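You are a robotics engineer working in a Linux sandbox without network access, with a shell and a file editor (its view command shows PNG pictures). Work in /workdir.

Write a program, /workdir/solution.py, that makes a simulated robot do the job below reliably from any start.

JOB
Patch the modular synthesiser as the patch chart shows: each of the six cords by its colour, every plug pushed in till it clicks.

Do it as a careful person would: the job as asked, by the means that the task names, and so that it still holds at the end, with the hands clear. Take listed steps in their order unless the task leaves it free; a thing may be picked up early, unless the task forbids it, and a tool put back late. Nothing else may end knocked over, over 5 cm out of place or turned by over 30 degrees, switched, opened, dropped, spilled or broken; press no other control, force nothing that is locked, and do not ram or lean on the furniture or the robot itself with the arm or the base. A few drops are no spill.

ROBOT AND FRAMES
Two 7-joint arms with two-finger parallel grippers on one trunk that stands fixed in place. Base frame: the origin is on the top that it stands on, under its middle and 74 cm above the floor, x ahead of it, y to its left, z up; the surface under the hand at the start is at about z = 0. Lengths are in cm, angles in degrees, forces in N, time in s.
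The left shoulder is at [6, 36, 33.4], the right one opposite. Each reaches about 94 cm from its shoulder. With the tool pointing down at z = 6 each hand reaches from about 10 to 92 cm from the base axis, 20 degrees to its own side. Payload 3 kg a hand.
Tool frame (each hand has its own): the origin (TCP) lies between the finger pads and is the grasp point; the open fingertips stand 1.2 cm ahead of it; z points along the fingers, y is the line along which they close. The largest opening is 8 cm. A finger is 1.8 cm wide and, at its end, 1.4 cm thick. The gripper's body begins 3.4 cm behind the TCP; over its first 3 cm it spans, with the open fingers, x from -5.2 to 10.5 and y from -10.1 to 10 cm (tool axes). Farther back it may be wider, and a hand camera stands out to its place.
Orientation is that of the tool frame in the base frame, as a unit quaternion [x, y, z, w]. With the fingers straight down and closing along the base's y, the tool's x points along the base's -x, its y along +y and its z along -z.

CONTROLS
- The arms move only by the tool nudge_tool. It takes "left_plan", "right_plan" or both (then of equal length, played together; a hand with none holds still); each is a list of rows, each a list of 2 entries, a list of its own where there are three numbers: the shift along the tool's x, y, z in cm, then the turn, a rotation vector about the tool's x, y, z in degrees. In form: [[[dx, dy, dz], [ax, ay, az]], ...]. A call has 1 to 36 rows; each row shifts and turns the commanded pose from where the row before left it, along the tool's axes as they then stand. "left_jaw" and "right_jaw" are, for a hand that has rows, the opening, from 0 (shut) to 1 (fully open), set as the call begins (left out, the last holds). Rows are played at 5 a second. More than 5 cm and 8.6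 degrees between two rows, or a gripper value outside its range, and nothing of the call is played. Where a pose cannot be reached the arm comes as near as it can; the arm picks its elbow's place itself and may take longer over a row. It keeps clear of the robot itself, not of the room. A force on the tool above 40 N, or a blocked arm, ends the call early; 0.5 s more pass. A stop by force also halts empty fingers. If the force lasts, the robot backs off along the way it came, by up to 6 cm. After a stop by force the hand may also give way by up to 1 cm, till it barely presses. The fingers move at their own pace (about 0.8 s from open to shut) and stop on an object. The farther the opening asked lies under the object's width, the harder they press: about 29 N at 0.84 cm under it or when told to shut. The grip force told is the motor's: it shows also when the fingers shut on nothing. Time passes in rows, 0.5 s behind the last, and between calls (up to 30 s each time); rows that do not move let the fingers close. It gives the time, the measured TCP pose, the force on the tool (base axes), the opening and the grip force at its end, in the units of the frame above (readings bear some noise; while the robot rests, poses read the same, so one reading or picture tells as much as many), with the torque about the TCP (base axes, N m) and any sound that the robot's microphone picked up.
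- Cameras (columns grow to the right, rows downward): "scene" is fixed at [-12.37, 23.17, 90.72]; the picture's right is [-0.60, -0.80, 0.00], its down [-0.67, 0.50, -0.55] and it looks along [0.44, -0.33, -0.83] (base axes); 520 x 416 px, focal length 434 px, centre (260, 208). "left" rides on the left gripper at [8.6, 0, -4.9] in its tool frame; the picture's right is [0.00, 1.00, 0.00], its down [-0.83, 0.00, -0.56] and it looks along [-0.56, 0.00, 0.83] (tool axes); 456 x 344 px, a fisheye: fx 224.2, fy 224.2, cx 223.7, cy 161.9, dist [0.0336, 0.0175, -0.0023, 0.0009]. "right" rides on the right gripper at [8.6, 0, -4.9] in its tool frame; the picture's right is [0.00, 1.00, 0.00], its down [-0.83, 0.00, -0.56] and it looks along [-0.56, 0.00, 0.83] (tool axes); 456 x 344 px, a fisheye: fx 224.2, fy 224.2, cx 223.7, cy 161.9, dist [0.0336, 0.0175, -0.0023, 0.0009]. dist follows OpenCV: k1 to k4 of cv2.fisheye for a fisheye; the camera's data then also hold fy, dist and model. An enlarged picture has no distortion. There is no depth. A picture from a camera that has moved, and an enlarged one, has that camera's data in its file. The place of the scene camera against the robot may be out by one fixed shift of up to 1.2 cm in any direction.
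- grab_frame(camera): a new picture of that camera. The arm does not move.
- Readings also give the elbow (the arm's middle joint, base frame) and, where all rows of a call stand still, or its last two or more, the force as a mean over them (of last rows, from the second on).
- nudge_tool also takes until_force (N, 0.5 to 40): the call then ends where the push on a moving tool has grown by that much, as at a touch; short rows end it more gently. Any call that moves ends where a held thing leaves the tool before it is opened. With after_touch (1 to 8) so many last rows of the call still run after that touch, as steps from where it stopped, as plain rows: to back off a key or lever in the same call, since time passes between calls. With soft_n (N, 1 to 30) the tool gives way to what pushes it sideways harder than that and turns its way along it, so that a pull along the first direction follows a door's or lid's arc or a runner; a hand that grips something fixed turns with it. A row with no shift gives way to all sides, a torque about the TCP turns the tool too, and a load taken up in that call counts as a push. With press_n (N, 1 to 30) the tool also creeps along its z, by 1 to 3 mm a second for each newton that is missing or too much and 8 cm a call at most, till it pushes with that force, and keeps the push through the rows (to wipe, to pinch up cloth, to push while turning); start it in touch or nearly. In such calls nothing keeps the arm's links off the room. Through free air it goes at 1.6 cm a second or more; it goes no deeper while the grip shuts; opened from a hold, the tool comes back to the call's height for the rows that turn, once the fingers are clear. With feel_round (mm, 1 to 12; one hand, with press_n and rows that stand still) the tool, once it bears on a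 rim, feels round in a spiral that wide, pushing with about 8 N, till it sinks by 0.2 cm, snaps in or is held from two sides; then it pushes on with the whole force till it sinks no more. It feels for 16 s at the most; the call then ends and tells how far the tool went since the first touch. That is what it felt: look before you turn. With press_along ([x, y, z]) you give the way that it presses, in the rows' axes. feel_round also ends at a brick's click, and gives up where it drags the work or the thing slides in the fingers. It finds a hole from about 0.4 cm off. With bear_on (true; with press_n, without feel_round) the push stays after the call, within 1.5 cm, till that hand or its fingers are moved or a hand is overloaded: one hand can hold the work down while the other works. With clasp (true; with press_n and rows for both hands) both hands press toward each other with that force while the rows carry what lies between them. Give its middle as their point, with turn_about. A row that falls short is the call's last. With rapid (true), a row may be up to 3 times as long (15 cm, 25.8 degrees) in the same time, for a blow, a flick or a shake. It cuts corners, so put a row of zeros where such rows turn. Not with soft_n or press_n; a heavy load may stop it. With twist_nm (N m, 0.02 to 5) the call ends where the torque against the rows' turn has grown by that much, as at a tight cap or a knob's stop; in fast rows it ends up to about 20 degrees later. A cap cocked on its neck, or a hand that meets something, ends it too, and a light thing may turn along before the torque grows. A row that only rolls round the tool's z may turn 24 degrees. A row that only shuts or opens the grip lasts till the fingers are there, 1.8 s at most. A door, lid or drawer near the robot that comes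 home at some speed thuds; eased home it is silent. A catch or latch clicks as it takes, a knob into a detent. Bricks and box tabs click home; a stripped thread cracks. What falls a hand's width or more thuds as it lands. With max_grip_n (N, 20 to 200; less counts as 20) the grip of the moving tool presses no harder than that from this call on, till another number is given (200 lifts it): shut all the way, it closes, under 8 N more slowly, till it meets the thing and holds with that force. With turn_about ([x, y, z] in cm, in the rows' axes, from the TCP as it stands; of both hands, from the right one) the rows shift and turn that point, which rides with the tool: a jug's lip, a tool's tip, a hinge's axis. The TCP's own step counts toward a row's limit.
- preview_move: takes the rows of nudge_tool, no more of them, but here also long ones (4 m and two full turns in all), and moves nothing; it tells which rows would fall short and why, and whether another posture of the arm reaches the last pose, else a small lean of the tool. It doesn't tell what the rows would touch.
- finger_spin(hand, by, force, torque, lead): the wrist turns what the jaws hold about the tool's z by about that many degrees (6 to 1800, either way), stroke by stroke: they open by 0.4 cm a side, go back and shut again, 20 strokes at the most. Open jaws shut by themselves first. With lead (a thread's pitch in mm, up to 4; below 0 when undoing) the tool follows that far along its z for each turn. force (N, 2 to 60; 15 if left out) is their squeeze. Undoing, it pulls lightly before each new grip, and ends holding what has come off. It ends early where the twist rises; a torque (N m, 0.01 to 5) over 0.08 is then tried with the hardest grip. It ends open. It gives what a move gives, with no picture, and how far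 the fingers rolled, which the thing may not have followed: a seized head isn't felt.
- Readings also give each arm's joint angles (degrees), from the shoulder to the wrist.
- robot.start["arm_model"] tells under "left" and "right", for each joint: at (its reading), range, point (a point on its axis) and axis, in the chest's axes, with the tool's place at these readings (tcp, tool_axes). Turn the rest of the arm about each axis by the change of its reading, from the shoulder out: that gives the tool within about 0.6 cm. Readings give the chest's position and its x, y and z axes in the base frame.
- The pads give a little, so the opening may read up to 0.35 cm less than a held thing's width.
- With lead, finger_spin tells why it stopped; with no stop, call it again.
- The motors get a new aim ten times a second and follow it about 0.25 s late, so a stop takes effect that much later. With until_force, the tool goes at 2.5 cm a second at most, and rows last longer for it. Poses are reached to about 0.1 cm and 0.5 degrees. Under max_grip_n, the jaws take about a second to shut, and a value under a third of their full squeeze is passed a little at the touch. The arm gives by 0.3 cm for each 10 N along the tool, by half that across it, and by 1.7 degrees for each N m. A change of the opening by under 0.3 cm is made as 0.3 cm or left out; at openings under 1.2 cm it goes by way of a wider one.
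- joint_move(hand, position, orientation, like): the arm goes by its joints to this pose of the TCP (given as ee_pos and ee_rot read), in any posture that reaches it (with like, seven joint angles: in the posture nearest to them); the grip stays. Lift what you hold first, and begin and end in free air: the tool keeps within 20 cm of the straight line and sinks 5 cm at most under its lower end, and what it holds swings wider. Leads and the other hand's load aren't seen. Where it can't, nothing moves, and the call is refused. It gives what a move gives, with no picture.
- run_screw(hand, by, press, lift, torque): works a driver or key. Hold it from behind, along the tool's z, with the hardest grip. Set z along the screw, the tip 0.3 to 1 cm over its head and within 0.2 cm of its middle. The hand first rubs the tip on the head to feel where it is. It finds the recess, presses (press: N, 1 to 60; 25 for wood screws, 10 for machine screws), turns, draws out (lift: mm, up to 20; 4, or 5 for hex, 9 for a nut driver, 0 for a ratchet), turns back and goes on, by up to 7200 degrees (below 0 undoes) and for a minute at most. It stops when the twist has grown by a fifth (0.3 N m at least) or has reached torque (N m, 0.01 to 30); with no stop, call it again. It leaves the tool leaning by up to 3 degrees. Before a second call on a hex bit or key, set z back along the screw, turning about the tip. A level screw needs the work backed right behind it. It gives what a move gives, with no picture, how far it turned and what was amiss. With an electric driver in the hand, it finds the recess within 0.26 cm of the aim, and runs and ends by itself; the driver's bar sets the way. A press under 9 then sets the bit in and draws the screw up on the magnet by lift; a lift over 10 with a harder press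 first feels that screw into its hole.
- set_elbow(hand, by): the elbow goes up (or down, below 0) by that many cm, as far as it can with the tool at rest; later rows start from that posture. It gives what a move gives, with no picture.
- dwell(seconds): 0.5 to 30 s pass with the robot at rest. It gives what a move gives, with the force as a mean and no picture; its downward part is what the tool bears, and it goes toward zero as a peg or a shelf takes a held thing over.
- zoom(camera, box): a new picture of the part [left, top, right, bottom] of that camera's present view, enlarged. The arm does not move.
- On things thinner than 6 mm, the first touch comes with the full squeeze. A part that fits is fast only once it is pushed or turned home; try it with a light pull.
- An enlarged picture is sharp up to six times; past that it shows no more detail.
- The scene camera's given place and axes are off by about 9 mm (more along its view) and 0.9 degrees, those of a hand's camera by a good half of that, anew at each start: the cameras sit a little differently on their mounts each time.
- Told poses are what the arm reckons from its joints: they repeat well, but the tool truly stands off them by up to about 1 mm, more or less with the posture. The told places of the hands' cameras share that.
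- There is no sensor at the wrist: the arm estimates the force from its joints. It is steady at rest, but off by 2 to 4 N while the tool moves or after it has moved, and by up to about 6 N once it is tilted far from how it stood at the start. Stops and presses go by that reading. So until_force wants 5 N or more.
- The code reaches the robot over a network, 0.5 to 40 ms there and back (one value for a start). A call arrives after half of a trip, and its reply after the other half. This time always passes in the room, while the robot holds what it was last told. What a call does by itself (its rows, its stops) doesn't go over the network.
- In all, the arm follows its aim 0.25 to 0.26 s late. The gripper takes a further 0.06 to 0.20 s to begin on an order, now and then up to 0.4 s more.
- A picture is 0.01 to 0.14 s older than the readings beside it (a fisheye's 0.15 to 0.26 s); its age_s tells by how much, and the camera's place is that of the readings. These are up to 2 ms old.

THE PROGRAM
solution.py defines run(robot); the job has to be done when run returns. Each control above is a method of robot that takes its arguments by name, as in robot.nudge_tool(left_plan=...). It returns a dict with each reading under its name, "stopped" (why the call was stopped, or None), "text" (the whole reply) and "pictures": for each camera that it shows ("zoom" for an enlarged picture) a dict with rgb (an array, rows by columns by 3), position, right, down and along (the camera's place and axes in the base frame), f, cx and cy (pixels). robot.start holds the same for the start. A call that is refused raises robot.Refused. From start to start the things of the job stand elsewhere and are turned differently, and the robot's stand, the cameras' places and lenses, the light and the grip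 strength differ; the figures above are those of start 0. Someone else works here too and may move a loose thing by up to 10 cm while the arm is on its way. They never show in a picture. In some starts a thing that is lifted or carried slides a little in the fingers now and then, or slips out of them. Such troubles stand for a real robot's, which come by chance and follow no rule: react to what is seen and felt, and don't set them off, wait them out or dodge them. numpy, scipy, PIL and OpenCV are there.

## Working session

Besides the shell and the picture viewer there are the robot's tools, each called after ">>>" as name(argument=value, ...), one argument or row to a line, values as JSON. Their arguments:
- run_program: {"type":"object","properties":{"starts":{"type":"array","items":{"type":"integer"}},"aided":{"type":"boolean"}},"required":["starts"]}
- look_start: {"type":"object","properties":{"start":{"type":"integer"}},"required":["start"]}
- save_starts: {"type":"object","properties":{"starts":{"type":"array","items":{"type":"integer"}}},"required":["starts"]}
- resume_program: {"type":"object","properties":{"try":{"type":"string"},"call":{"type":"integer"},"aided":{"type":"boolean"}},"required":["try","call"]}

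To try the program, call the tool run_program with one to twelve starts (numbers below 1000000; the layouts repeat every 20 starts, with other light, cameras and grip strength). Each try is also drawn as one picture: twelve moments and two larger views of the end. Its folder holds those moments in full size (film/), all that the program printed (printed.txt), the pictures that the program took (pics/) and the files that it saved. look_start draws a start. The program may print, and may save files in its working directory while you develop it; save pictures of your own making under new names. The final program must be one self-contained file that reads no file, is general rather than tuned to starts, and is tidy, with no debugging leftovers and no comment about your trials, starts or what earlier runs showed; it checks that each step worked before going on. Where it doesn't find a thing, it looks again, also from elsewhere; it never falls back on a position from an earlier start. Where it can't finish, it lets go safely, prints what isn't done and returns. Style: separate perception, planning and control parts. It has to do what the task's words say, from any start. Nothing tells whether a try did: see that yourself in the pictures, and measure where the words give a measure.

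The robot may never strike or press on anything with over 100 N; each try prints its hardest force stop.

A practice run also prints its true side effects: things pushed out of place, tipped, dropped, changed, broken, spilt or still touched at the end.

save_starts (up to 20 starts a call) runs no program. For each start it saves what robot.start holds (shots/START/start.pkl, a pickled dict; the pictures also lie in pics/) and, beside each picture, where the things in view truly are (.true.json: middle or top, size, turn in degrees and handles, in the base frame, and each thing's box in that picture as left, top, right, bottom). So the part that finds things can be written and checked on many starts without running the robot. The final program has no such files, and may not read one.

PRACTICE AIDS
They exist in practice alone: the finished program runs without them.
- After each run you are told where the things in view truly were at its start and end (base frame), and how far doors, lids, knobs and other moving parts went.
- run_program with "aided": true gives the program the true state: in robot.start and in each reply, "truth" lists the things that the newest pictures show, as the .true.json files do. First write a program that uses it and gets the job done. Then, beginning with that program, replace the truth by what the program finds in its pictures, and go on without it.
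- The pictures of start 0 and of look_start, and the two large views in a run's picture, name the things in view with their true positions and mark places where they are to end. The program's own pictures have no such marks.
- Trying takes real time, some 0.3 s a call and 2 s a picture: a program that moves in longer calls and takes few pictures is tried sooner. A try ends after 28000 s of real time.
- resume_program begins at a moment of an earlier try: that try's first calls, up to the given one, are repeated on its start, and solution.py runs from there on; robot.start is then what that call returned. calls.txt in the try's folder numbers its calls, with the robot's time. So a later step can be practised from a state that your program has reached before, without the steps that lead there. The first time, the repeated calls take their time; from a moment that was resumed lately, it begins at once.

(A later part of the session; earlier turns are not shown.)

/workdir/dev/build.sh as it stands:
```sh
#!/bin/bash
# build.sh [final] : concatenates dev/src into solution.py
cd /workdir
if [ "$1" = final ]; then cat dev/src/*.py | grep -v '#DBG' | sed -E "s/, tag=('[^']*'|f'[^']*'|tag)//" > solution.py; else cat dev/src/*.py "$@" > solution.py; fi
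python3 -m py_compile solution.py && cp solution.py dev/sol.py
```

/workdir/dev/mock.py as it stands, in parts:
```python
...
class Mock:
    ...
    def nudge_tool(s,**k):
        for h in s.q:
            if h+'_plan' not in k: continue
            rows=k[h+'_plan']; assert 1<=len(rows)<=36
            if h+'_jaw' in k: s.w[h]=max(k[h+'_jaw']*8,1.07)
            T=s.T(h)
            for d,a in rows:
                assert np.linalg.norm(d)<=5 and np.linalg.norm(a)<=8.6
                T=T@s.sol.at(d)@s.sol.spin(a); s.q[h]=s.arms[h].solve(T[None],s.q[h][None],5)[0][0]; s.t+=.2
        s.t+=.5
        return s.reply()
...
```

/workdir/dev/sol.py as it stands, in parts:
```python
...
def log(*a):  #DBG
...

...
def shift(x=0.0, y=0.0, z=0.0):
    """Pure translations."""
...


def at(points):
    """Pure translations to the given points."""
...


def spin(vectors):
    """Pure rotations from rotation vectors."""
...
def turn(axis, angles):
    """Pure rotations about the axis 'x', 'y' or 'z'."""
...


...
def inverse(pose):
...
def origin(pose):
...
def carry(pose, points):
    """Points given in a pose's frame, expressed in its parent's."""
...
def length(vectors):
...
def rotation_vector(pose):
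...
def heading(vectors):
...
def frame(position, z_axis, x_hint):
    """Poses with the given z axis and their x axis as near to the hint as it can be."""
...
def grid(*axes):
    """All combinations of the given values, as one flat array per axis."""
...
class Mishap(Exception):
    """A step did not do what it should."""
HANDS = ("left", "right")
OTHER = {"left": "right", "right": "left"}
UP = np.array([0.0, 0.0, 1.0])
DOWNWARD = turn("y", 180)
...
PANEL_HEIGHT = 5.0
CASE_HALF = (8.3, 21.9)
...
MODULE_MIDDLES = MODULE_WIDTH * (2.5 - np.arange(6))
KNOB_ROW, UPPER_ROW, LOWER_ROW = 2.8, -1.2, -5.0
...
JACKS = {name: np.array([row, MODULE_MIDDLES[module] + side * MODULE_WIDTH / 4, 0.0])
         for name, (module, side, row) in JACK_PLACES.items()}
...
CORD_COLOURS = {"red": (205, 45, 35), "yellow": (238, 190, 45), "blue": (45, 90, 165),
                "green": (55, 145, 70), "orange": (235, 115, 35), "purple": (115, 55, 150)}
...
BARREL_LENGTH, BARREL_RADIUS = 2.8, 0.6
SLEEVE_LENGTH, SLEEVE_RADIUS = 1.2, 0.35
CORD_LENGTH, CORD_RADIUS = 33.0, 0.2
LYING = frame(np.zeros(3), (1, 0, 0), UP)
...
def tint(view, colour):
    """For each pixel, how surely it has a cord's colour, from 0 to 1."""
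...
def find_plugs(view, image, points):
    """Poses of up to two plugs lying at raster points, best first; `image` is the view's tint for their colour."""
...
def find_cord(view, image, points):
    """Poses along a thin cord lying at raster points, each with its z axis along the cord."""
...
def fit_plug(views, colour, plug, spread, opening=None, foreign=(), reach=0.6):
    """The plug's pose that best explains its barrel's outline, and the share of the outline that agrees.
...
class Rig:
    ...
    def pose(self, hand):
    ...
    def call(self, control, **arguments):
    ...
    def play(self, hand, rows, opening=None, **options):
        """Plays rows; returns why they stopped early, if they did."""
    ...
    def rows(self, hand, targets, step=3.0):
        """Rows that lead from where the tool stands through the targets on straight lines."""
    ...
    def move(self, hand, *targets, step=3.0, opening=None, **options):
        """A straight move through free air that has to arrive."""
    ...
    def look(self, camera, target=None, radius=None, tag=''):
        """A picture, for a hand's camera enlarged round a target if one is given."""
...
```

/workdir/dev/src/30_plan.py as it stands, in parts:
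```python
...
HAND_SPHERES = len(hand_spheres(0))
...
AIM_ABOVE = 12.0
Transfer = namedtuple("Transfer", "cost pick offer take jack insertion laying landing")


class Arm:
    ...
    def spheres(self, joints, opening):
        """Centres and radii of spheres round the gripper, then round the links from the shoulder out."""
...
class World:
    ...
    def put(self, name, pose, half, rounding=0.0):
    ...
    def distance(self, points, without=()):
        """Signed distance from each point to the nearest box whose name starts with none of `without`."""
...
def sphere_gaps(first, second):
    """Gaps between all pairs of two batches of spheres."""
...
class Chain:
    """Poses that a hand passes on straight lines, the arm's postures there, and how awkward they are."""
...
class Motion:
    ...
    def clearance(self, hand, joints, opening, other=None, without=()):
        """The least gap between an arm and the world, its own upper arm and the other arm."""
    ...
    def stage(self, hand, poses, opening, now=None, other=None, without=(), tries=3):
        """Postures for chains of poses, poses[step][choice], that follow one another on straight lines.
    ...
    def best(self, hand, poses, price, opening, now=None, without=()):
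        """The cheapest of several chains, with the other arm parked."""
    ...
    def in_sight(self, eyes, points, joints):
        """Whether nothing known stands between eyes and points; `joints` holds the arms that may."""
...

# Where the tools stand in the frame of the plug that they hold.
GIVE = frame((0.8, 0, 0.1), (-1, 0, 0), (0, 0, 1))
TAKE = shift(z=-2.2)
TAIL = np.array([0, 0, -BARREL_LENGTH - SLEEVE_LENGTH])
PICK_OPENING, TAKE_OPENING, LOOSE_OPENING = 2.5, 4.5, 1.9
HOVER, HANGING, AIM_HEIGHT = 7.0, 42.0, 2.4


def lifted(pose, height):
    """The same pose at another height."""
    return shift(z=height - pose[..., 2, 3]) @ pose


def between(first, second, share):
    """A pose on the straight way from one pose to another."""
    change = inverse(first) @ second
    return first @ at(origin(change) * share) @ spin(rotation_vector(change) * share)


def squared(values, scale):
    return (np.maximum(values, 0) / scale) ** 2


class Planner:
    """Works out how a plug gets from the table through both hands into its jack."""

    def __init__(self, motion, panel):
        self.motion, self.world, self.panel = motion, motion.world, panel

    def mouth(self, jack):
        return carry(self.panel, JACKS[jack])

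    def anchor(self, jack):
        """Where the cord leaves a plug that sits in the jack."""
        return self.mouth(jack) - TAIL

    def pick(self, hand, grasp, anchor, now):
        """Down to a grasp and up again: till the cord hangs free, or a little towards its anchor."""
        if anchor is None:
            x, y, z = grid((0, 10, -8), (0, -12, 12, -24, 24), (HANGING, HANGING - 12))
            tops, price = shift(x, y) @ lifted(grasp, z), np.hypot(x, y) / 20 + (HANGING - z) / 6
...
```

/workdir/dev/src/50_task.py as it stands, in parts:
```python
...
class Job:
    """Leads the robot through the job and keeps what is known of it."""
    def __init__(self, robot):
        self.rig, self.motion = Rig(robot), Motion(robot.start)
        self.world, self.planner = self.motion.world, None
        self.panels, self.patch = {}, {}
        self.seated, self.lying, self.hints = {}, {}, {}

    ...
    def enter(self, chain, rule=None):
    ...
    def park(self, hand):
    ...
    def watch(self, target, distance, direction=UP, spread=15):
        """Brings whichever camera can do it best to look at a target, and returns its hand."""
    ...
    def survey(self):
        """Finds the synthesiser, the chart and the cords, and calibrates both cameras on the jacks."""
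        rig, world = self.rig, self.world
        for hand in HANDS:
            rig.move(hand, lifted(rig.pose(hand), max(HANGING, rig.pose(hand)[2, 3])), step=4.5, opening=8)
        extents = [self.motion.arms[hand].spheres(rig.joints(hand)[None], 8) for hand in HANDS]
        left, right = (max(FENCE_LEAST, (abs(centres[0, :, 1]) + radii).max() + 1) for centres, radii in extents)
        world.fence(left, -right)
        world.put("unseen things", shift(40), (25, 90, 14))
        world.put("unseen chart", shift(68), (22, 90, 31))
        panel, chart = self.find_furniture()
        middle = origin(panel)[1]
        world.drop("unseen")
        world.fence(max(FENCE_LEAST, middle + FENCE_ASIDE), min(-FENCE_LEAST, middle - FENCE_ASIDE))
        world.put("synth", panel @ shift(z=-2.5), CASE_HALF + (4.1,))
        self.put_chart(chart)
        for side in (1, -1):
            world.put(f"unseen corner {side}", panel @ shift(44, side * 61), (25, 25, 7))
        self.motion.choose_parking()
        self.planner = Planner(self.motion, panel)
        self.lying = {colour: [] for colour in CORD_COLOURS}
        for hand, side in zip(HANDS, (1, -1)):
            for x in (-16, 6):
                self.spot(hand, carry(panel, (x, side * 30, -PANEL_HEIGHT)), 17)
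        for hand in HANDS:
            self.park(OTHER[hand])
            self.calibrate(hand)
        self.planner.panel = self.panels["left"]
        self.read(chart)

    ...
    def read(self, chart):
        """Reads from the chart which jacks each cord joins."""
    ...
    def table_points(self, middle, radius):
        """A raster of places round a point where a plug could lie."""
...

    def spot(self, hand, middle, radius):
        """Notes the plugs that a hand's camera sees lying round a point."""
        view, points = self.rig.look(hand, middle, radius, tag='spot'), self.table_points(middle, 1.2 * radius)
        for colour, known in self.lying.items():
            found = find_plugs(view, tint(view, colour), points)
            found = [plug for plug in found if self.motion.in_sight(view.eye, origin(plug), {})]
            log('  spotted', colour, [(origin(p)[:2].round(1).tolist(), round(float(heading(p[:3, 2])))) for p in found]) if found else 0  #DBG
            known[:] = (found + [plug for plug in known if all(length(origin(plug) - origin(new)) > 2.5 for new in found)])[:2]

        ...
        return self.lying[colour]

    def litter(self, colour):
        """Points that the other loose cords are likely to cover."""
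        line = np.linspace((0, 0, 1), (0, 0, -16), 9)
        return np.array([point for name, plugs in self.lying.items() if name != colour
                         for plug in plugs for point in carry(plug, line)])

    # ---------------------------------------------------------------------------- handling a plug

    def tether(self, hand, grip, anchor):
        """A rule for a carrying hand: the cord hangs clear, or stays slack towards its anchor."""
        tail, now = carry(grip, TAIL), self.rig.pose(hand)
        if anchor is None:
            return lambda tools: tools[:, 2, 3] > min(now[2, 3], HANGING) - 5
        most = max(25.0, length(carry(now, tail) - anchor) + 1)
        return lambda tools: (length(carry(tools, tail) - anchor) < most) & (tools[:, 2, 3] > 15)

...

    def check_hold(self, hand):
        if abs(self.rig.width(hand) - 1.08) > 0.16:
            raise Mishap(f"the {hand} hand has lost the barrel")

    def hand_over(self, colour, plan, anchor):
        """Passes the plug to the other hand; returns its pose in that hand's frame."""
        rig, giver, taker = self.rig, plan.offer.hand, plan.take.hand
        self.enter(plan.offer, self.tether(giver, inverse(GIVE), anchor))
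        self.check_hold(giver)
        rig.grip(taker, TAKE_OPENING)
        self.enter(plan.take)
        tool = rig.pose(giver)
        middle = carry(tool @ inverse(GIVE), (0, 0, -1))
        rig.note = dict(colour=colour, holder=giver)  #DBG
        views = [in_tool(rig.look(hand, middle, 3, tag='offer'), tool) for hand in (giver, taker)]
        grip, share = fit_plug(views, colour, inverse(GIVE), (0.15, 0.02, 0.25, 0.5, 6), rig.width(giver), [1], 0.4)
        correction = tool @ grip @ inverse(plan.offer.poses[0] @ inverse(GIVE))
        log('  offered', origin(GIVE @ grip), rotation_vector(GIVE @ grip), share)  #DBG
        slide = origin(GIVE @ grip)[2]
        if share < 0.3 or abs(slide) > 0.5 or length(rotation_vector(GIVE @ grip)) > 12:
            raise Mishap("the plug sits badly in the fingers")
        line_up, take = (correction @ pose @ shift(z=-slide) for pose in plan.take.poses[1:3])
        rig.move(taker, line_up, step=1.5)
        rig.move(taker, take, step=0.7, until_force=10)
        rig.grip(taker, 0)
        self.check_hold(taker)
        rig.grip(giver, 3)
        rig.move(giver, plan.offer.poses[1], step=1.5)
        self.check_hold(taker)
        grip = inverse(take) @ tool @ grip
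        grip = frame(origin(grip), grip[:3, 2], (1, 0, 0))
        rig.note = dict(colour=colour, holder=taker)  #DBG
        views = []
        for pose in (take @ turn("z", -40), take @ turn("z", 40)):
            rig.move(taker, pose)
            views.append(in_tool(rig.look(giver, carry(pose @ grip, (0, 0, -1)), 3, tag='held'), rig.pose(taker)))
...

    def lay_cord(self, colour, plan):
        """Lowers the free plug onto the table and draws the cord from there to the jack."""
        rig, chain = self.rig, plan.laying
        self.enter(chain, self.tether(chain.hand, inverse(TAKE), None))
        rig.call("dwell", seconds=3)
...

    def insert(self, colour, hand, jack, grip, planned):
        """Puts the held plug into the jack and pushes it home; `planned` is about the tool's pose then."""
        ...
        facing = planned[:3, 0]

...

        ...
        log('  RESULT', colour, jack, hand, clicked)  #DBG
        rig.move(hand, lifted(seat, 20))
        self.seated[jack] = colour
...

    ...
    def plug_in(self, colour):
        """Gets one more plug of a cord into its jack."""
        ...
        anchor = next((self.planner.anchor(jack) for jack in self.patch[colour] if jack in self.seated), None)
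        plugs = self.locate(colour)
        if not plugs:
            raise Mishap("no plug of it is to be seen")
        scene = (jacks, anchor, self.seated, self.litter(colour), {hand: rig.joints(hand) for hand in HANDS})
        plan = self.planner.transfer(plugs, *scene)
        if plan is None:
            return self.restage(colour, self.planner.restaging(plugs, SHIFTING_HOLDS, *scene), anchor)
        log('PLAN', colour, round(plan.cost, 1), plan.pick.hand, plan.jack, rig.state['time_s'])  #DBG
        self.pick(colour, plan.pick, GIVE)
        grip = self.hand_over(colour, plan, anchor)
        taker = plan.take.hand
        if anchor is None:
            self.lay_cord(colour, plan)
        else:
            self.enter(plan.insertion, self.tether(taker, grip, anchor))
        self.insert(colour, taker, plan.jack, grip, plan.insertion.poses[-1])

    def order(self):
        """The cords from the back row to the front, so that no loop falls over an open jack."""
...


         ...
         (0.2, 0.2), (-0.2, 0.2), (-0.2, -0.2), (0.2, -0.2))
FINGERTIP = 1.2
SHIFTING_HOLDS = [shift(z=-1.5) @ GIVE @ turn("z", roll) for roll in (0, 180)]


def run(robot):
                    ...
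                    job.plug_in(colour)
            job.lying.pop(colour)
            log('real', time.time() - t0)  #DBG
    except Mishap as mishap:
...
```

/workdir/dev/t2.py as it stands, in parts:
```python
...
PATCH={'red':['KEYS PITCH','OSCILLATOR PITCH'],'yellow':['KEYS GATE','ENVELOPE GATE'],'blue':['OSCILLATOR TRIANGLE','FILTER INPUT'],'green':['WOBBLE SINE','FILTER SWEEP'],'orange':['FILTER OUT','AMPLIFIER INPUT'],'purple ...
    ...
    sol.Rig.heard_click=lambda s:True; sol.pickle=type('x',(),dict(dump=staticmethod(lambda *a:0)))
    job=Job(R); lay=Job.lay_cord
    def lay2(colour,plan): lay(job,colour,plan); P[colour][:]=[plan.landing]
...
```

```bash
cd /workdir
python3 - <<'E'
p='dev/src/30_plan.py'; s=open(p).read()
a=s.index('# Where the tools stand in the frame')
s=s[:a]+'''# Where the tools stand in the frame of the plug that they hold.
GIVE = frame((0.8, 0, 0.1), (-1, 0, 0), (0, 0, 1))
TAKE = shift(z=-2.2)
TAIL = np.array([0, 0, -BARREL_LENGTH - SLEEVE_LENGTH])
PICK_OPENING, TAKE_OPENING, LOOSE_OPENING = 2.5, 4.5, 1.9
FINGERTIP, FINGER_HALF_WIDTH = 1.2, 0.9
HOVER, AIM_HEIGHT, OVER_PLUGS, FULL_DROP, HANGING = 7.0, 2.4, 16.0, 35.0, 43.0

# `thing` is a lying plug or piece of cord, `hold` the tool's pose in its frame, and `drop`, for a piece of cord,
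# how far the longer end will hang.
Grasp = namedtuple("Grasp", "thing hold drop")
Transfer = namedtuple("Transfer", "cost grasp pick offer take jack insertion landing")
Scene = namedtuple("Scene", "jacks anchor seated litter postures")


def lifted(pose, height):
    """The same pose at another height."""
    return shift(z=height - pose[..., 2, 3]) @ pose


def between(first, second, share):
    """A pose on the straight way from one pose to another."""
    change = inverse(first) @ second
    return first @ at(origin(change) * share) @ spin(rotation_vector(change) * share)


def squared(values, scale):
    return (np.maximum(values, 0) / scale) ** 2


def leaning_holds(depth, middle):
    """Holds on a lying thing, from both ends and at several leans, with the fingertips a depth under its axis."""
    way, lean = grid((0, 180), (0, -12, 18, 32))
    corner = shift(FINGER_HALF_WIDTH * np.sign(lean), 0, -FINGERTIP)
    return shift(-depth, 0, middle) @ turn("x", way) @ lifted(shift(x=-0.8) @ GIVE, 0) @ turn("y", lean) @ corner, lean


class Planner:
    """Works out how a plug gets from the table through both hands into its jack."""

    def __init__(self, motion, panel):
        self.motion, self.world, self.panel = motion, motion.world, panel

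    def mouth(self, jack):
        return carry(self.panel, JACKS[jack])

    def anchor(self, jack):
        """Where the cord leaves a plug that sits in the jack."""
        return self.mouth(jack) - TAIL

    def pick(self, hand, grasp, scene):
        """Down to a grasp and up again: till the cord hangs free, or a little towards its anchor."""
        tool = grasp.thing @ grasp.hold
        if scene.anchor is None:
            x, y, z = grid((0, 10, 20, -8), (0, -12, 12, -24, 24), (HANGING, HANGING - 12))
            tops, price = shift(x, y) @ lifted(tool, z), np.hypot(x, y) / 20 + (HANGING - z) / 6
        else:
            price, z = grid((0.15, 0.35, 0.6), (21, 17))
            tops = at((scene.anchor - origin(tool)) * [1, 1, 0] * price[:, None]) @ lifted(tool, z)
        hover = tool @ shift(z=-HOVER)
        poses = [hover, tool, hover] + [between(hover, tops, share) for share in (1 / 3, 2 / 3, 1)]
        return self.motion.best(hand, poses, price, PICK_OPENING, scene.postures[hand], ("table",))

    def insertion(self, hand, jack, cord_way, seated):
        """Down into a jack, with the side where the cord leaves the fingers turned about the given way."""
        tools = self.panel @ at(JACKS[jack]) @ turn("z", np.arange(0, 360, 10)) @ DOWNWARD @ TAKE
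        price = squared(np.degrees(np.arccos(np.clip(-tools[:, :3, 0] @ cord_way, -1, 1))) - 25, 40)
        for other in seated:
            x, y, _ = carry(inverse(tools), self.mouth(other)).T
            price += 1.5 * ((x > 0) & (x < 6) & (abs(y) < 1.6)) + squared(4.2 - np.hypot(2 * x, y), 0.8)
        poses = [lifted(tools, OVER_PLUGS), shift(z=AIM_HEIGHT) @ tools, tools]
        return self.motion.best(hand, poses, price, LOOSE_OPENING, None, ("synth",))

    def pickers(self, jacks, seated):
        """The hands whose partner can put a plug into one of the jacks."""
        return [OTHER[hand] for hand in HANDS
                if any(self.insertion(hand, jack, self.panel[:3, 0], seated).cost < 6 for jack in jacks)]

    def handover(self, pick, insertion, anchor, landing):
        """The giver's chain (lay the cord, offer, draw back) and the taker's (wait, line up, take, roll both ways)."""
        motion, giver, taker, count = self.motion, pick.hand, insertion.hand, 300
        if landing is None:
            places = anchor + motion.rng.uniform([-11, -12, 12], [7, 12, 17], (count, 3))
            price = squared(length(places - anchor) - 16, 3)
        else:
            places = carry(landing, motion.rng.uniform([20, -6, -22], [26, 6, -13], (count, 3)))
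            price = squared(length(places - origin(landing)) - 27, 3)
        outward = np.sign(motion.arms[giver].shoulder[1]) * 90
        azimuth, tilt, roll = motion.rng.uniform([outward - 90, 52, -25], [outward + 90, 88, 25], (count, 3)).T
        level = at(places) @ turn("z", azimuth) @ turn("y", 180 - tilt) @ turn("z", 180)
        give, take = level @ turn("z", roll) @ GIVE, level @ TAKE
        offers = [give, give @ shift(3, 0, -8)]
        takes = [take @ shift(3, 0, -6), take @ shift(z=-3), take, take @ turn("z", -40), take @ turn("z", 40)]
        if landing is not None:
            over = at(origin(landing) - carry(level, (0, 0, -7))) @ give
            offers[:0] = lifted(over, HANGING), lifted(over, FULL_DROP + 1), between(lifted(over, FULL_DROP + 1), give, 0.5)
        offer_joints, costs = motion.stage(giver, offers, 3, pick.joints[-1], tries=2)
        costs += price + squared(abs(roll), 30)
        kept = np.argsort(costs)[:100]
        offers, takes = [poses[kept] for poses in offers], [poses[kept] for poses in takes]
        take_joints, take_costs = motion.stage(taker, takes, TAKE_OPENING, insertion.joints[0], tries=2)
        offer_joints, costs = offer_joints[:, kept], costs[kept] + take_costs
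        for offer, take in ((-2, 0), (-2, 2), (-1, 3), (-1, 4)):
            gaps = sphere_gaps(motion.arms[giver].spheres(offer_joints[offer], 3),
                               motion.arms[taker].spheres(take_joints[take], 3))
            gaps[:, :HAND_SPHERES, :HAND_SPHERES] = np.inf
            costs += np.where(gaps.min((1, 2)) < 1.5, np.inf, squared(5 - gaps.min((1, 2)), 3))
        for hand, chain in ((giver, offer_joints), (taker, take_joints)):
            for joints in chain:
                costs[motion.clearance(hand, joints, 3, motion.parked[OTHER[hand]]) < 1] = np.inf
        return Chain(giver, offers, offer_joints, costs), Chain(taker, takes, take_joints, costs)

    def resting(self, plugs, pickers, litter, scatter):
        """For places where a plug might lie, give or take a scatter, how hard it would be to pick up."""
        room = self.world.distance(carry(plugs, [(0, 0, -4), (0, 0, 0), (0, 0, 4)]), ("table",)).min(1)
        costs, free = np.where(room > 3, squared(5 + scatter - room, 3), np.inf), room > 3
        if len(litter):
            costs += squared(3 + scatter - cKDTree(litter).query(origin(plugs))[0], 4)
        for side, back in ((0, 0), (1, 1), (-1, 1)):
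            tools = plugs[free] @ shift(0, side * scatter, -back * scatter / 2) @ turn("x", -7 * side * scatter) @ GIVE
            picks = [self.motion.stage(hand, [tools, lifted(tools, 10)], PICK_OPENING, None,
                                       self.motion.parked[OTHER[hand]], ("table",), 1)[1] for hand in pickers]
            costs[free] += np.min(picks + [np.full(len(tools), 8.0)], 0) / 2
        return costs

    def landings(self, scene):
        """Triples of cost, first jack and a place where the cord's other plug may wait; the best first."""
        options = []
        for first, second in (scene.jacks, scene.jacks[::-1]):
            angle, reach = grid(np.arange(0, 360, 10), (21.0, 25.0, 28.0))
            plugs = at(self.mouth(first) * [1, 1, 0]) @ turn("z", angle) @ shift(reach, 0, BARREL_RADIUS) @ LYING
            costs = self.resting(plugs, self.pickers([second], scene.seated), scene.litter, 3) + squared(reach - 25, 4)
            options += [(cost, first, plug) for cost, plug in zip(costs, plugs) if cost < 12]
        return sorted(options, key=lambda option: option[0])

    def transfer(self, plugs, scene):
        """The best way to get one of the lying plugs into one of the open jacks; None if there is none."""
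        plans, landings = [], None
        grasps = [Grasp(plug, GIVE, None) for plug in plugs]
        for giver in self.pickers(scene.jacks, scene.seated) if plugs else ():
            pick, grasp = min(((self.pick(giver, grasp, scene), grasp) for grasp in grasps), key=lambda pair: pair[0].cost)
            log('   plan', giver, 'pick', round(pick.cost, 1))  #DBG
            if pick.cost > 7:
                continue
            if landings is None:
                landings = self.landings(scene) if scene.anchor is None else [(0, scene.jacks[0], None)] * 3
            tried = 0
            for cost, jack, landing in landings:
                if tried == 8 or any(plan.cost < cost + pick.cost + 4 for plan in plans):
                    break
                cord_way = self.panel[:3, 0] if landing is None else landing[:3, 2]
                insertion = self.insertion(OTHER[giver], jack, cord_way, scene.seated)
                if np.isfinite(insertion.cost):
                    offer, take = self.handover(pick, insertion, scene.anchor, landing)
                    log('     try', jack, 'landing', round(cost, 1), '' if landing is None else origin(landing)[:2], 'insertion', round(insertion.cost, 1), 'handover', round(offer.cost, 1), origin(take.poses[2]), take.poses[2][:3, 2])  #DBG
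                    tried, cost = tried + 1, cost + pick.cost + insertion.cost + offer.cost
                    plans.append(Transfer(cost, grasp, pick, offer, take, jack, insertion, landing))
        return min((plan for plan in plans if np.isfinite(plan.cost)), key=lambda plan: plan.cost, default=None)

    def staging(self, grasp, pick, pickers, scene):
        """A chain that lays a picked cord out so that one of the pickers can take its plug."""
        rng, count = self.motion.rng, 700
        if scene.anchor is None:
            x, y, way = rng.uniform([8, -70, 0], [52, 70, 360], (count, 3)).T
            plugs = shift(x, y, BARREL_RADIUS) @ turn("z", way) @ LYING
            cord = self.world.distance(carry(plugs, np.linspace((0, 0, -4), (0, 0, -24), 6)), ("table",)).min(1)
            plugs, price = plugs[cord > 1], squared(6 - cord[cord > 1], 4)
        else:
            angle, reach, way = rng.uniform([0, 16, -50], [360, 28, 50], (count // 2, 3)).T
            plugs = at(scene.anchor * [1, 1, 0]) @ turn("z", angle) @ shift(reach, 0, BARREL_RADIUS) @ turn("z", way) @ LYING
            price = squared(abs(way), 50)
        price = price + self.resting(plugs, pickers, scene.litter, 3 if grasp.drop else 1)
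        plugs, price = plugs[np.argsort(price)[:60]], np.sort(price)[:60]
        if grasp.drop:
            plugs, price = np.repeat(plugs, 4, 0), np.repeat(price, 4)
            hold = turn("x", rng.uniform(0, 360, len(plugs))) @ shift(x=1.5) @ GIVE
            drop, over, down = grasp.drop, plugs @ hold, plugs @ shift(z=-0.8 * grasp.drop) @ hold
        else:
            drop, over, down = FULL_DROP, plugs @ shift(z=-22) @ grasp.hold, plugs @ grasp.hold
        low = shift(z=4) @ down
        poses = [lifted(down, OVER_PLUGS)]
        if scene.anchor is None:
            poses = [lifted(over, HANGING), lifted(over, drop + 1), between(lifted(over, drop + 1), low, 0.5)]
        return self.motion.best(pick.hand, poses + [low, down], price, PICK_OPENING, pick.joints[-1], ("table",))

    def restaging(self, plugs, cord, scene):
        """A grasp on a plug or the cord, its pick and a better way to lay it out; None if there is none."""
        grasps, price = [], []
        for plug in plugs:
            for hold, lean in zip(*leaning_holds(BARREL_RADIUS - 0.15, -BARREL_LENGTH / 2)):
                grasps.append(Grasp(plug, hold, None))
                price.append(abs(lean) / 25)
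        for piece in cord if scene.anchor is None else ():
            near = min([length(origin(piece) - carry(plug, TAIL)) for plug in plugs], default=8)
            for hold, lean in zip(*leaning_holds(CORD_RADIUS, 0)):
                grasps.append(Grasp(piece, hold, max(FULL_DROP - near, 20)))
                price.append(1.5 + near / 10 + squared(abs(lean), 22))
        if not grasps:
            return None
        tools = np.array([grasp.thing @ grasp.hold for grasp in grasps])
        if len(scene.litter):
            price = price + squared(3 - cKDTree(scene.litter[:, :2]).query(origin(tools)[:, :2])[0], 1)
        costs = np.concatenate([price + self.motion.stage(hand, [tools @ shift(z=-HOVER), tools], PICK_OPENING, None,
                                                          self.motion.parked[OTHER[hand]], ("table",))[1] for hand in HANDS])
        pickers, tried = self.pickers(scene.jacks, scene.seated), dict.fromkeys(HANDS, 0)
        for k in np.argsort(costs)[:min(30, np.isfinite(costs).sum())]:
            hand, grasp = HANDS[k // len(grasps)], grasps[k % len(grasps)]
            pick = self.pick(hand, grasp, scene)
            if pick.cost < 12 and tried[hand] < 3:
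                tried[hand] += 1
                staging = self.staging(grasp, pick, pickers, scene)
                log('   restage', hand, 'drop', grasp.drop, origin(grasp.thing)[:2], pick.poses[1][:3, 2], 'costs', round(costs[k], 1), round(pick.cost, 1), round(staging.cost, 1), origin(staging.poses[0])[:2], origin(staging.poses[-1])[:2], pickers)  #DBG
                if staging.cost < 12:
                    return grasp, pick, staging
        return None
'''
s=s.replace('''Transfer = namedtuple("Transfer", "cost pick offer take jack insertion laying landing")\n''','')
s=s.replace('''lifted(shift(x=-0.8) @ GIVE, 0) @ turn("y", lean)''','''turn("y", lean - 90)''')
open(p,'w').write(s)

p='dev/src/50_task.py'; s=open(p).read()
s=s.replace("self.seated, self.lying, self.hints = {}, {}, {}","self.seated, self.lying, self.cords, self.hints = {}, {}, {}, {}")
s=s.replace('''        world.put("synth", panel @ shift(z=-2.5), CASE_HALF + (4.1,))
''','''        world.put("synth case", panel @ shift(z=-PANEL_HEIGHT / 2), CASE_HALF + (PANEL_HEIGHT / 2 + 0.3,))
        world.put("synth knobs", panel @ shift(KNOB_ROW), (1.3, MODULE_MIDDLES[0] + 1.3, 1.9))
''')
s=s.replace('''        self.lying = {colour: [] for colour in CORD_COLOURS}
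''','''        for colour in CORD_COLOURS:
            self.forget(colour)
''')
a=s.index('    def spot(self'); b=s.index('    # ---------------------------------------------------------------------------- handling a plug')
s=s[:a]+'''    def forget(self, colour):
        self.lying[colour], self.cords[colour] = [], []

    def spot(self, hand, middle, radius):
        """Notes the plugs and cords that a hand's camera sees lying round a point."""
        view, points = self.rig.look(hand, middle, radius, tag='spot'), self.table_points(middle, 1.2 * radius)

        def merged(found, known, apart):
            found = [pose for pose in found if self.motion.in_sight(view.eye, origin(pose), {})]
            return found + [pose for pose in known if all(length(origin(pose) - origin(new)) > apart for new in found)]

        for colour in self.lying:
            image = tint(view, colour)
            self.lying[colour] = merged(find_plugs(view, image, points), self.lying[colour], 2.5)[:2]
            self.cords[colour] = merged(find_cord(view, image, points - (BARREL_RADIUS - CORD_RADIUS) * UP), self.cords[colour], 1.5)
        log('  known', {c: ([(origin(p)[:2].round(1).tolist(), round(float(heading(p[:3, 2])))) for p in self.lying[c]], len(self.cords[c])) for c in self.lying})  #DBG

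    def locate(self, colour):
        """Where no plug of a cord is known, searches the table outward from where it was last."""
        zones = list(carry(self.planner.panel, [(x, y, -PANEL_HEIGHT) for x, y in SEARCH_ZONES]))
        if colour in self.hints:
            zones = sorted(zones + [self.hints[colour]], key=lambda zone: length(zone - self.hints[colour]))
        for zone in zones:
            if self.lying[colour]:
                return
            following = bool(self.cords[colour])
            if following:
                zone = origin(np.array(self.cords[colour])).mean(0)
            try:
                self.spot(self.watch(zone, 40), zone, 17)
            except Mishap as mishap:
                print(f"Can't look at part of the table: {mishap}.")
            if following:
                return

    def litter(self, colour):
        """Points that the other loose cords cover."""
        points = [origin(piece) for name, pieces in self.cords.items() if name != colour for piece in pieces]
        return np.array(points + [carry(plug, (0, 0, z)) for name, plugs in self.lying.items() if name != colour
                                  for plug in plugs for z in (1, -1, -3)])

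'''+s[b:]
a=s.index('    def tether(self'); b=s.index('    def check_hold(self')
s=s[:a]+'''    def tether(self, hand, anchor, slack=25.0):
        """A rule for a carrying hand: the cord hangs clear, or stays slack towards its anchor."""
        now = origin(self.rig.pose(hand))
        if anchor is None:
            return lambda tools: tools[:, 2, 3] > min(now[2], HANGING) - 5
        most = max(slack, length(now - anchor) + 1)
        return lambda tools: (length(origin(tools) - anchor) < most) & (tools[:, 2, 3] > OVER_PLUGS - 2)

    def aim_grasp(self, colour, hand, grasp):
        """Looks closely at what is to be picked up, and returns where it really lies."""
        planned = grasp.thing
        middle = carry(planned, (0, 0, 0 if grasp.drop else -BARREL_LENGTH / 2))
        view, points = self.rig.look(hand, middle, 5.5, tag='pick'), self.table_points(middle, 4)
        if grasp.drop:
            pieces = find_cord(view, tint(view, colour), points - (BARREL_RADIUS - CORD_RADIUS) * UP)
            found = [piece @ turn("x", way) for piece in pieces for way in (0, 180)]
        else:
            found = find_plugs(view, tint(view, colour), points)
        found = [pose for pose in found if length(origin(pose) - origin(planned)) < 2.5 and pose[:3, 2] @ planned[:3, 2] > 0.9]
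        if not found:
            raise Mishap("it does not lie where it did")
        thing = min(found, key=lambda pose: length(origin(pose) - origin(planned)))
        if not grasp.drop:
            thing = fit_plug([view], colour, thing, (0.05, 0.5, 0.5, 8, 1.5), reach=0.4)[0]
        log('  pick', colour, hand, grasp.drop, origin(thing), heading(thing[:3, 2]).round(1), 'vs planned', origin(thing) - origin(planned))  #DBG
        return frame(origin(lifted(thing, planned[2, 3])), thing[:3, 2] * [1, 1, 0], UP)

    def pick(self, colour, grasp, chain):
        """Picks up a lying plug or cord."""
        rig, hand = self.rig, chain.hand
        self.forget(colour)
        self.hints[colour] = origin(lifted(grasp.thing, 0))
        self.park(OTHER[hand])
        self.enter(chain)
        tool = self.aim_grasp(colour, hand, grasp) @ grasp.hold
        rig.move(hand, tool @ shift(z=-2.2), opening=PICK_OPENING)
        rig.move(hand, tool, step=0.5, until_force=14)
        width = rig.grip(hand, 0)
        if not (0.12 < width < 0.7 if grasp.drop else abs(width - GRIPPED_BARREL) < 0.14):
            raise Mishap("the fingers closed on something else")
        rig.move(hand, tool @ shift(z=-2), step=1.0)
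        rig.move(hand, *chain.poses[2:], step=2.5)

    def lower(self, chain, end):
        """Lets a hanging cord come to rest, then lays it down along a chain."""
        self.rig.call("dwell", seconds=3)
        self.rig.move(chain.hand, *chain.poses[1:end], step=1.5)

    def restage(self, colour, grasp, pick, staging, anchor):
        """Lays a cord out where its plug can be taken."""
        rig, hand, down = self.rig, pick.hand, staging.poses[-1]
        self.pick(colour, grasp, pick)
        self.enter(staging, self.tether(hand, anchor))
        self.hints[colour] = origin(lifted(staging.poses[0] if grasp.drop else down, 0))
        self.lower(staging, -1)
        rig.play(hand, rig.rows(hand, [shift(z=0.15) @ down], 0.6), until_force=8)
        rig.grip(hand, PICK_OPENING)
        rig.move(hand, staging.poses[-2])

'''+s[b:]
s=s.replace("abs(self.rig.width(hand) - 1.08) > 0.16","abs(self.rig.width(hand) - GRIPPED_BARREL) > 0.16")
s=s.replace('''        self.enter(plan.offer, self.tether(giver, inverse(GIVE), anchor))
''','''        self.enter(plan.offer, self.tether(giver, anchor))
        if plan.landing is not None:
            self.hints[colour] = origin(lifted(plan.landing, 0))
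            self.lower(plan.offer, -1)
''')
s=s.replace("plan.offer.poses[0] @ inverse(GIVE)","plan.offer.poses[-2] @ inverse(GIVE)").replace("rig.move(giver, plan.offer.poses[1], step=1.5)","rig.move(giver, plan.offer.poses[-1], step=1.5)")
a=s.index('    def lay_cord(self'); b=s.index('    def insert(self')
s=s[:a]+s[b:]
s=s.replace("rig.move(hand, lifted(seat, 20))","rig.move(hand, lifted(seat, OVER_PLUGS))")
a=s.index('        plugs = self.locate(colour)'); b=s.index('    def order(self')
s=s[:a]+'''        self.locate(colour)
        scene = Scene(jacks, anchor, self.seated, self.litter(colour), {hand: rig.joints(hand) for hand in HANDS})
        plan = self.planner.transfer(self.lying[colour], scene)
        if plan is None:
            plan = self.planner.restaging(self.lying[colour], self.cords[colour], scene)
            if plan is None:
                raise Mishap("no hand can take it")
            return self.restage(colour, *plan, anchor)
        log('PLAN', colour, round(plan.cost, 1), plan.pick.hand, plan.jack, rig.state['time_s'], '' if plan.landing is None else (origin(plan.landing), heading(plan.landing[:3, 2]).round()))  #DBG
        self.pick(colour, plan.grasp, plan.pick)
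        grip = self.hand_over(colour, plan, anchor)
        taker = plan.take.hand
        self.enter(plan.insertion, self.tether(taker, anchor) if plan.landing is None else self.tether(taker, origin(plan.landing), 34))
        self.insert(colour, taker, plan.jack, grip, plan.insertion.poses[-1])

'''+s[b:]
s=s.replace('''FINGERTIP = 1.2
SHIFTING_HOLDS = [shift(z=-1.5) @ GIVE @ turn("z", roll) for roll in (0, 180)]
''','''GRIPPED_BARREL = 1.08
SEARCH_ZONES = ((-16, 30), (6, 32), (-16, -30), (6, -32), (-20, 0), (-5, 48), (-5, -48), (14, 0))
''')
s=s.replace("            job.lying.pop(colour)\n","            del job.lying[colour], job.cords[colour]\n")
open(p,'w').write(s)

p='dev/t2.py'; s=open(p).read()
a=s.index("    job=Job(R)")
s=s[:a]+'''    def U(p): # U-shaped cord behind a pair of plugs
        a=p[0]; b=p[1] if len(p)>1 else a@shift(y=4*(1 if (a@shift(y=4))[0,3]<a[0,3] else -1))
        C=[lifted(q@shift(z=-z),.2) for q in (a,b) for z in np.arange(6,17,1.5)]
        return C+[lifted(between(a,b,.5)@shift(z=-18.5)@turn('x',90),.2)]
    C={c:U(P[c]) for c in P}
    sol.find_cord=lambda v,c,pts:[p for p in C[c] if len(pts) and length(pts-origin(p)).min()<1]
    job=Job(R); costs=[]
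    def ho(colour,plan,anchor):
        costs.append(f'{plan.pick.hand[0]}{plan.cost:.0f}'); R.held=1.08
        P[colour][:]=[plan.landing] if plan.landing is not None else []; C[colour]=[]
        return Job.hand_over(job,colour,plan,anchor)
    def rs(colour,grasp,pick,st,anchor):
        costs.append(f"({pick.hand[0]}{'c' if grasp.drop else 'b'}{pick.cost:.0f},{st.cost:.0f})"); R.held=.3 if grasp.drop else 1.08
        Job.restage(job,colour,grasp,pick,st,anchor); R.held=1.08
        a,b=origin(st.poses[0]),origin(st.poses[-1])
        P[colour][:]=[frame(np.r_[a[:2],.6],(a-b)*[1,1,0],UP) if grasp.drop else st.poses[-1]@inverse(grasp.hold)]; C[colour]=[]
    job.restage=rs; job.hand_over=ho; R.held=1.08
    t=time.time()
    try:
        job.survey()
        for c in job.order():
            try:
                for _ in range(6):
                    if any(j not in job.seated for j in PATCH[c]): job.plug_in(c)
            except Mishap as e:
                costs.append(f'[{c}: {e}]'); R.held=1.08
                for h in HANDS: R.q[h]=job.motion.parked[h].copy()
                job.rig.call('dwell',seconds=1)
            job.lying.pop(c); job.cords.pop(c); costs.append('|')
    except Mishap as e: print('survey',e)
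    print(n,origin(panel)[1].round(),' '.join(costs),'sim',round(R.t),'cpu',round(time.time()-t),flush=True)
'''
s=s.replace("'  aim',","'  aim','  known','  RES',")
open(p,'w').write(s)
p='dev/mock.py'; s=open(p).read(); s=s.replace("max(k[h+'_jaw']*8,1.07)","max(k[h+'_jaw']*8,getattr(s,'held',1.07))"); open(p,'w').write(s)
E
dev/build.sh && cd tmp/m && python3 - <<'E'
import sys; sys.path.insert(0,'/workdir/dev')
from sol import *
H,l=leaning_holds(.2,0); T=shift(z=.2)@LYING@H
for t,a in zip(T,l): print(a,origin(t),t[:3,2],'cam z',carry(t,(8.6,0,-4.9))[2].round(1),'tips',carry(t,[(.9,0,1.2),(-.9,0,1.2)])[:,2])
E
python3 ../../dev/t2.py 1 0 2>&1 | tail -70
```

```text
0 [-0.   0.   1.2] [ 0.  0. -1.] cam z 6.1 tips [ 0. -0.]
-12 [-0.63  0.    1.36] [-0.21  0.   -0.98] cam z 4.4 tips [0.   0.37]
18 [0.49 0.   1.42] [ 0.31  0.   -0.95] cam z 8.7 tips [0.56 0.  ]
32 [0.13 0.   1.49] [ 0.53  0.   -0.85] cam z 10.2 tips [0.95 0.  ]
0 [ 0.  -0.   1.2] [-0.  0. -1.] cam z 6.1 tips [ 0. -0.]
-12 [ 0.63 -0.    1.36] [ 0.21 -0.   -0.98] cam z 4.4 tips [0.   0.37]
18 [-0.49  0.    1.42] [-0.31  0.   -0.95] cam z 8.7 tips [0.56 0.  ]
32 [-0.13  0.    1.49] [-0.53  0.   -0.85] cam z 10.2 tips [0.95 0.  ]
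patch {'red': ['KEYS PITCH', 'OSCILLATOR PITCH'], 'yellow': ['KEYS GATE', 'ENVELOPE GATE'], 'blue': ['OSCILLATOR TRIANGLE', 'FILTER INPUT'], 'green': ['WOBBLE SINE', 'FILTER SWEEP'], 'orange': ['FILTER OUT', 'AMPLIFIER INPUT'], 'purple': ['ENVELOPE OUT', 'AMPLIFIER LEVEL']}
   plan right pick inf
   restage right drop 22.49360163756168 [ 16.   -59.35] [ 0.04  0.31 -0.95] costs 4.8 2.4 2.3 [ 26.81 -66.7 ] [ 36.26 -51.39] ['right']
   plan right pick 1.5
     try WOBBLE SINE landing 2.7 [ 46.33 -42.18] insertion 0.0 handover 1.2 [ 40.06 -27.44  22.82] [-0.45 -0.88 -0.13]
PLAN green 5.4 right WOBBLE SINE 68.9 (array([ 46.33, -42.18,   0.6 ]), np.float64(-50.0))
   plan right pick 1.8
     try FILTER SWEEP landing 0  insertion 0.6 handover 1.7 [ 34.62 -14.9   23.07] [-0.41 -0.9  -0.12]
PLAN green 4.1 right FILTER SWEEP 130.9 
   plan right pick inf
   restage right drop None [ 27.75 -45.7 ] [-0.02  0.53 -0.85] costs 1.7 1.1 1.7 [ 36.04 -49.34] [ 22.86 -66.96] ['right']
   plan right pick 0.8
     try FILTER OUT landing 1.5 [ 46.56 -38.03] insertion 0.1 handover 1.5 [ 37.07 -25.08  22.87] [-0.46 -0.88 -0.11]
PLAN orange 3.9 right FILTER OUT 219.2 (array([ 46.56, -38.03,   0.6 ]), np.float64(-30.0))
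   plan right pick 1.3
     try AMPLIFIER INPUT landing 0  insertion 0.6 handover 2.2 [ 36.11 -28.94  24.81] [-0.54 -0.84 -0.1 ]
PLAN orange 4.0 right AMPLIFIER INPUT 278.3 
   plan right pick inf
   plan left pick inf
   restage right drop None [17.71  7.06] [-0.  0. -1.] costs 0.4 5.0 1.3 [40.26 11.67] [18.26 11.8 ] ['right', 'left']
   plan right pick 1.2
     try KEYS PITCH landing 0.1 [35.37 22.8 ] insertion 0.0 handover 1.1 [36.07  7.52 23.03] [-0.5  -0.66 -0.57]
   plan left pick inf
PLAN red 2.5 right KEYS PITCH 371.6 (array([35.37, 22.8 ,  0.6 ]), np.float64(70.0))
   plan right pick 1.7
     try OSCILLATOR PITCH landing 0  insertion 0.0 handover 1.9 [34.39  5.53 23.69] [-0.11 -0.94 -0.33]
   plan left pick inf
PLAN red 3.6 right OSCILLATOR PITCH 431.5 
   plan right pick inf
   plan left pick inf
   restage right drop None [26.62 11.8 ] [-0.  0. -1.] costs 0.1 2.5 1.6 [51.96 16.69] [32.87 27.63] ['right', 'left']
   plan right pick 1.8
     try KEYS GATE landing 0.0 [34.91 17.83] insertion 0.1 handover 1.1 [33.35  0.73 22.29] [-0.9  -0.06 -0.43]
   plan left pick inf
PLAN yellow 3.0 right KEYS GATE 526.0 (array([34.91, 17.83,  0.6 ]), np.float64(60.0))
   plan right pick 1.7
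     try ENVELOPE GATE landing 0  insertion 0.0 handover 1.8 [31.09  2.93 21.66] [-0.43 -0.86 -0.29]
   plan left pick 2.7
PLAN yellow 3.5 right ENVELOPE GATE 589.1 
   plan right pick 1.1
     try OSCILLATOR TRIANGLE landing 0.1 [32.99 18.04] insertion 0.2 handover 1.2 [32.43  3.4  21.49] [-0.43 -0.87 -0.23]
   plan left pick 3.0
PLAN blue 2.6 right OSCILLATOR TRIANGLE 642.0 (array([32.99, 18.04,  0.6 ]), np.float64(70.0))
   plan right pick 1.7
     try FILTER INPUT landing 0  insertion 0.0 handover 2.1 [28.93  0.9  21.99] [-0.36 -0.93 -0.06]
PLAN blue 3.8 right FILTER INPUT 707.4 
   plan right pick 1.7
     try AMPLIFIER LEVEL landing 1.1 [ 37.1  -54.31] insertion 0.2 handover 2.7 [ 35.3  -38.97  22.63] [-0.67 -0.7  -0.26]
PLAN purple 5.6 right AMPLIFIER LEVEL 762.5 (array([ 37.1 , -54.31,   0.6 ]), np.float64(-60.0))
   plan right pick 2.2
     try ENVELOPE OUT landing 0  insertion 0.0 handover 3.4 [ 31.83 -38.43  24.33] [-0.66 -0.67 -0.35]
PLAN purple 5.6 right ENVELOPE OUT 828.3 
0 -16.0 (rc2,2) r5 r4 | (rb1,2) r4 r4 | (rb5,1) r2 r4 | (rb3,2) r3 r3 | r3 r4 | r6 r6 | sim 882 cpu 14
```

```bash
cd /workdir/tmp/m; (python3 ../../dev/t2.py 0 1 2 3 4 5 6 7 8 9 10 > a.txt 2>&1 &  python3 ../../dev/t2.py 0 11 12 13 14 15 16 17 18 19 > b.txt 2>&1; wait); cat a.txt b.txt | cut -c1-260
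```

```text
1 -16.0 (rc2,3) r12 (rb1,3) r6 | (rc1,6) r9 r7 | (rc4,5) r2 r3 | (rb2,1) r3 r4 | (lc1,5) r3 [blue: no free way for the left arm] | (rb1,1) r5 r5 | sim 940 cpu 18
2 13.0 (lb3,1) l5 r4 | (lb1,1) r4 l4 | (rc3,10) (lb2,1) l6 l3 | (rb2,4) l6 l5 | (lc1,4) l5 l4 | (rb1,8) r3 l4 | sim 990 cpu 18
3 -19.0 (rc1,0) r3 r3 | (rb3,1) r2 r3 | (lb1,1) r4 r3 | r4 [yellow: no free way for the left arm] | r3 r4 | (rb1,1) r4 r3 | sim 813 cpu 17
4 -17.0 (rc2,1) r4 r4 | (rc1,1) r4 r3 | r3 r4 | (rb2,1) r3 r4 | (lb1,6) r3 r4 | (rb1,1) r6 r3 | sim 923 cpu 16
5 -18.0 (rc1,1) r4 r3 | (rb2,1) r3 r4 | r2 r3 | (rb4,1) r4 r4 | (lb1,1) r4 r4 | (rb1,1) r5 r3 | sim 912 cpu 15
6 -5.0 (lc3,6) (lb1,1) r7 r4 | (lb2,3) r8 r4 | (rb3,1) r4 r5 | (rb2,2) r3 r5 | (lb1,2) r3 r4 | (rb1,2) r4 r4 | sim 981 cpu 17
7 -6.0 (lc2,6) l3 r4 | (lb4,2) r4 r3 | r3 r4 | (rb1,1) r4 r3 | (lb1,4) r3 r3 | (rb1,1) r4 r3 | sim 918 cpu 15
8 -16.0 (rc1,2) r4 r4 | (rb3,1) r3 r4 | (rc4,2) r4 r4 | (rc1,2) r5 r4 | (lb2,1) r3 r4 | (rb1,1) r3 r3 | sim 955 cpu 16
9 -16.0 (rc1,1) r2 r4 | (lc2,7) r3 r4 | (rb2,1) r3 r3 | (rb3,0) r2 r4 | (lb1,4) r5 r4 | (rb1,1) r3 r4 | sim 951 cpu 16
10 -16.0 (rc1,2) r4 r3 | (rb1,1) r3 r3 | (rc3,1) r2 r3 | (lb1,1) r2 r3 | (rc1,1) r3 r4 | (rb1,1) r4 r3 | sim 944 cpu 17
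11 -12.0 [green: no hand can take it] | (rc1,6) r3 r4 | (rc2,2) r3 r4 | (rb3,2) r3 r4 | r2 r4 | (rb1,1) r4 r4 | sim 767 cpu 12
12 -20.0 (rc2,2) r6 r4 | (rb1,1) r4 r4 | (rc6,2) r2 r3 | (rb3,1) r3 r3 | r3 r4 | (rb1,1) r5 r4 | sim 919 cpu 15
13 -16.0 (rc1,2) r6 l9 | (rb3,1) r2 r3 | (rc4,1) r4 r4 | (rc2,2) r4 [yellow: no free way for the left arm] | (lc1,2) [blue: no free way for the left arm] | (rc1,3) r6 r3 | sim 778 cpu 21
14 12.0 (lc2,5) l4 l4 | (lb2,1) l5 l4 | (rc3,7) (lb1,1) l7 l3 | (rb2,6) l6 l3 | (lb1,2) l3 l4 | (rb1,2) r2 l4 | sim 998 cpu 17
15 -13.0 (rc2,2) r5 r4 | (lc1,4) r5 r3 | r3 r3 | (rb3,1) r3 r4 | (lb1,1) r3 r4 | (rb1,1) r5 r4 | sim 914 cpu 15
16 -17.0 (lb3,2) r5 r3 | (rb1,1) r3 r3 | (rb1,1) r3 r3 | (rc1,0) r2 [yellow: no free way for the left arm] | (lb1,1) r2 r4 | (rb1,1) r3 r3 | sim 895 cpu 17
17 -16.0 (rc1,2) r4 r4 | (rb1,1) r5 r4 | (rc3,2) r4 r3 | (rb3,2) r4 r4 | r3 r4 | (rb1,1) r5 r4 | sim 922 cpu 15
18 -5.0 (lc3,10) [green: no hand can take it] | (lb2,3) r3 r4 | (rc2,6) r5 r4 | (rb1,2) r6 r4 | (rb2,1) r3 r4 | (lb3,2) r4 r3 | sim 848 cpu 17
19 -6.0 (lc3,10) [green: no hand can take it] | l13 r5 | r4 r4 | (rb1,2) l3 r3 | (rb2,2) r5 r4 | (rb1,1) r5 r4 | sim 765 cpu 13
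```

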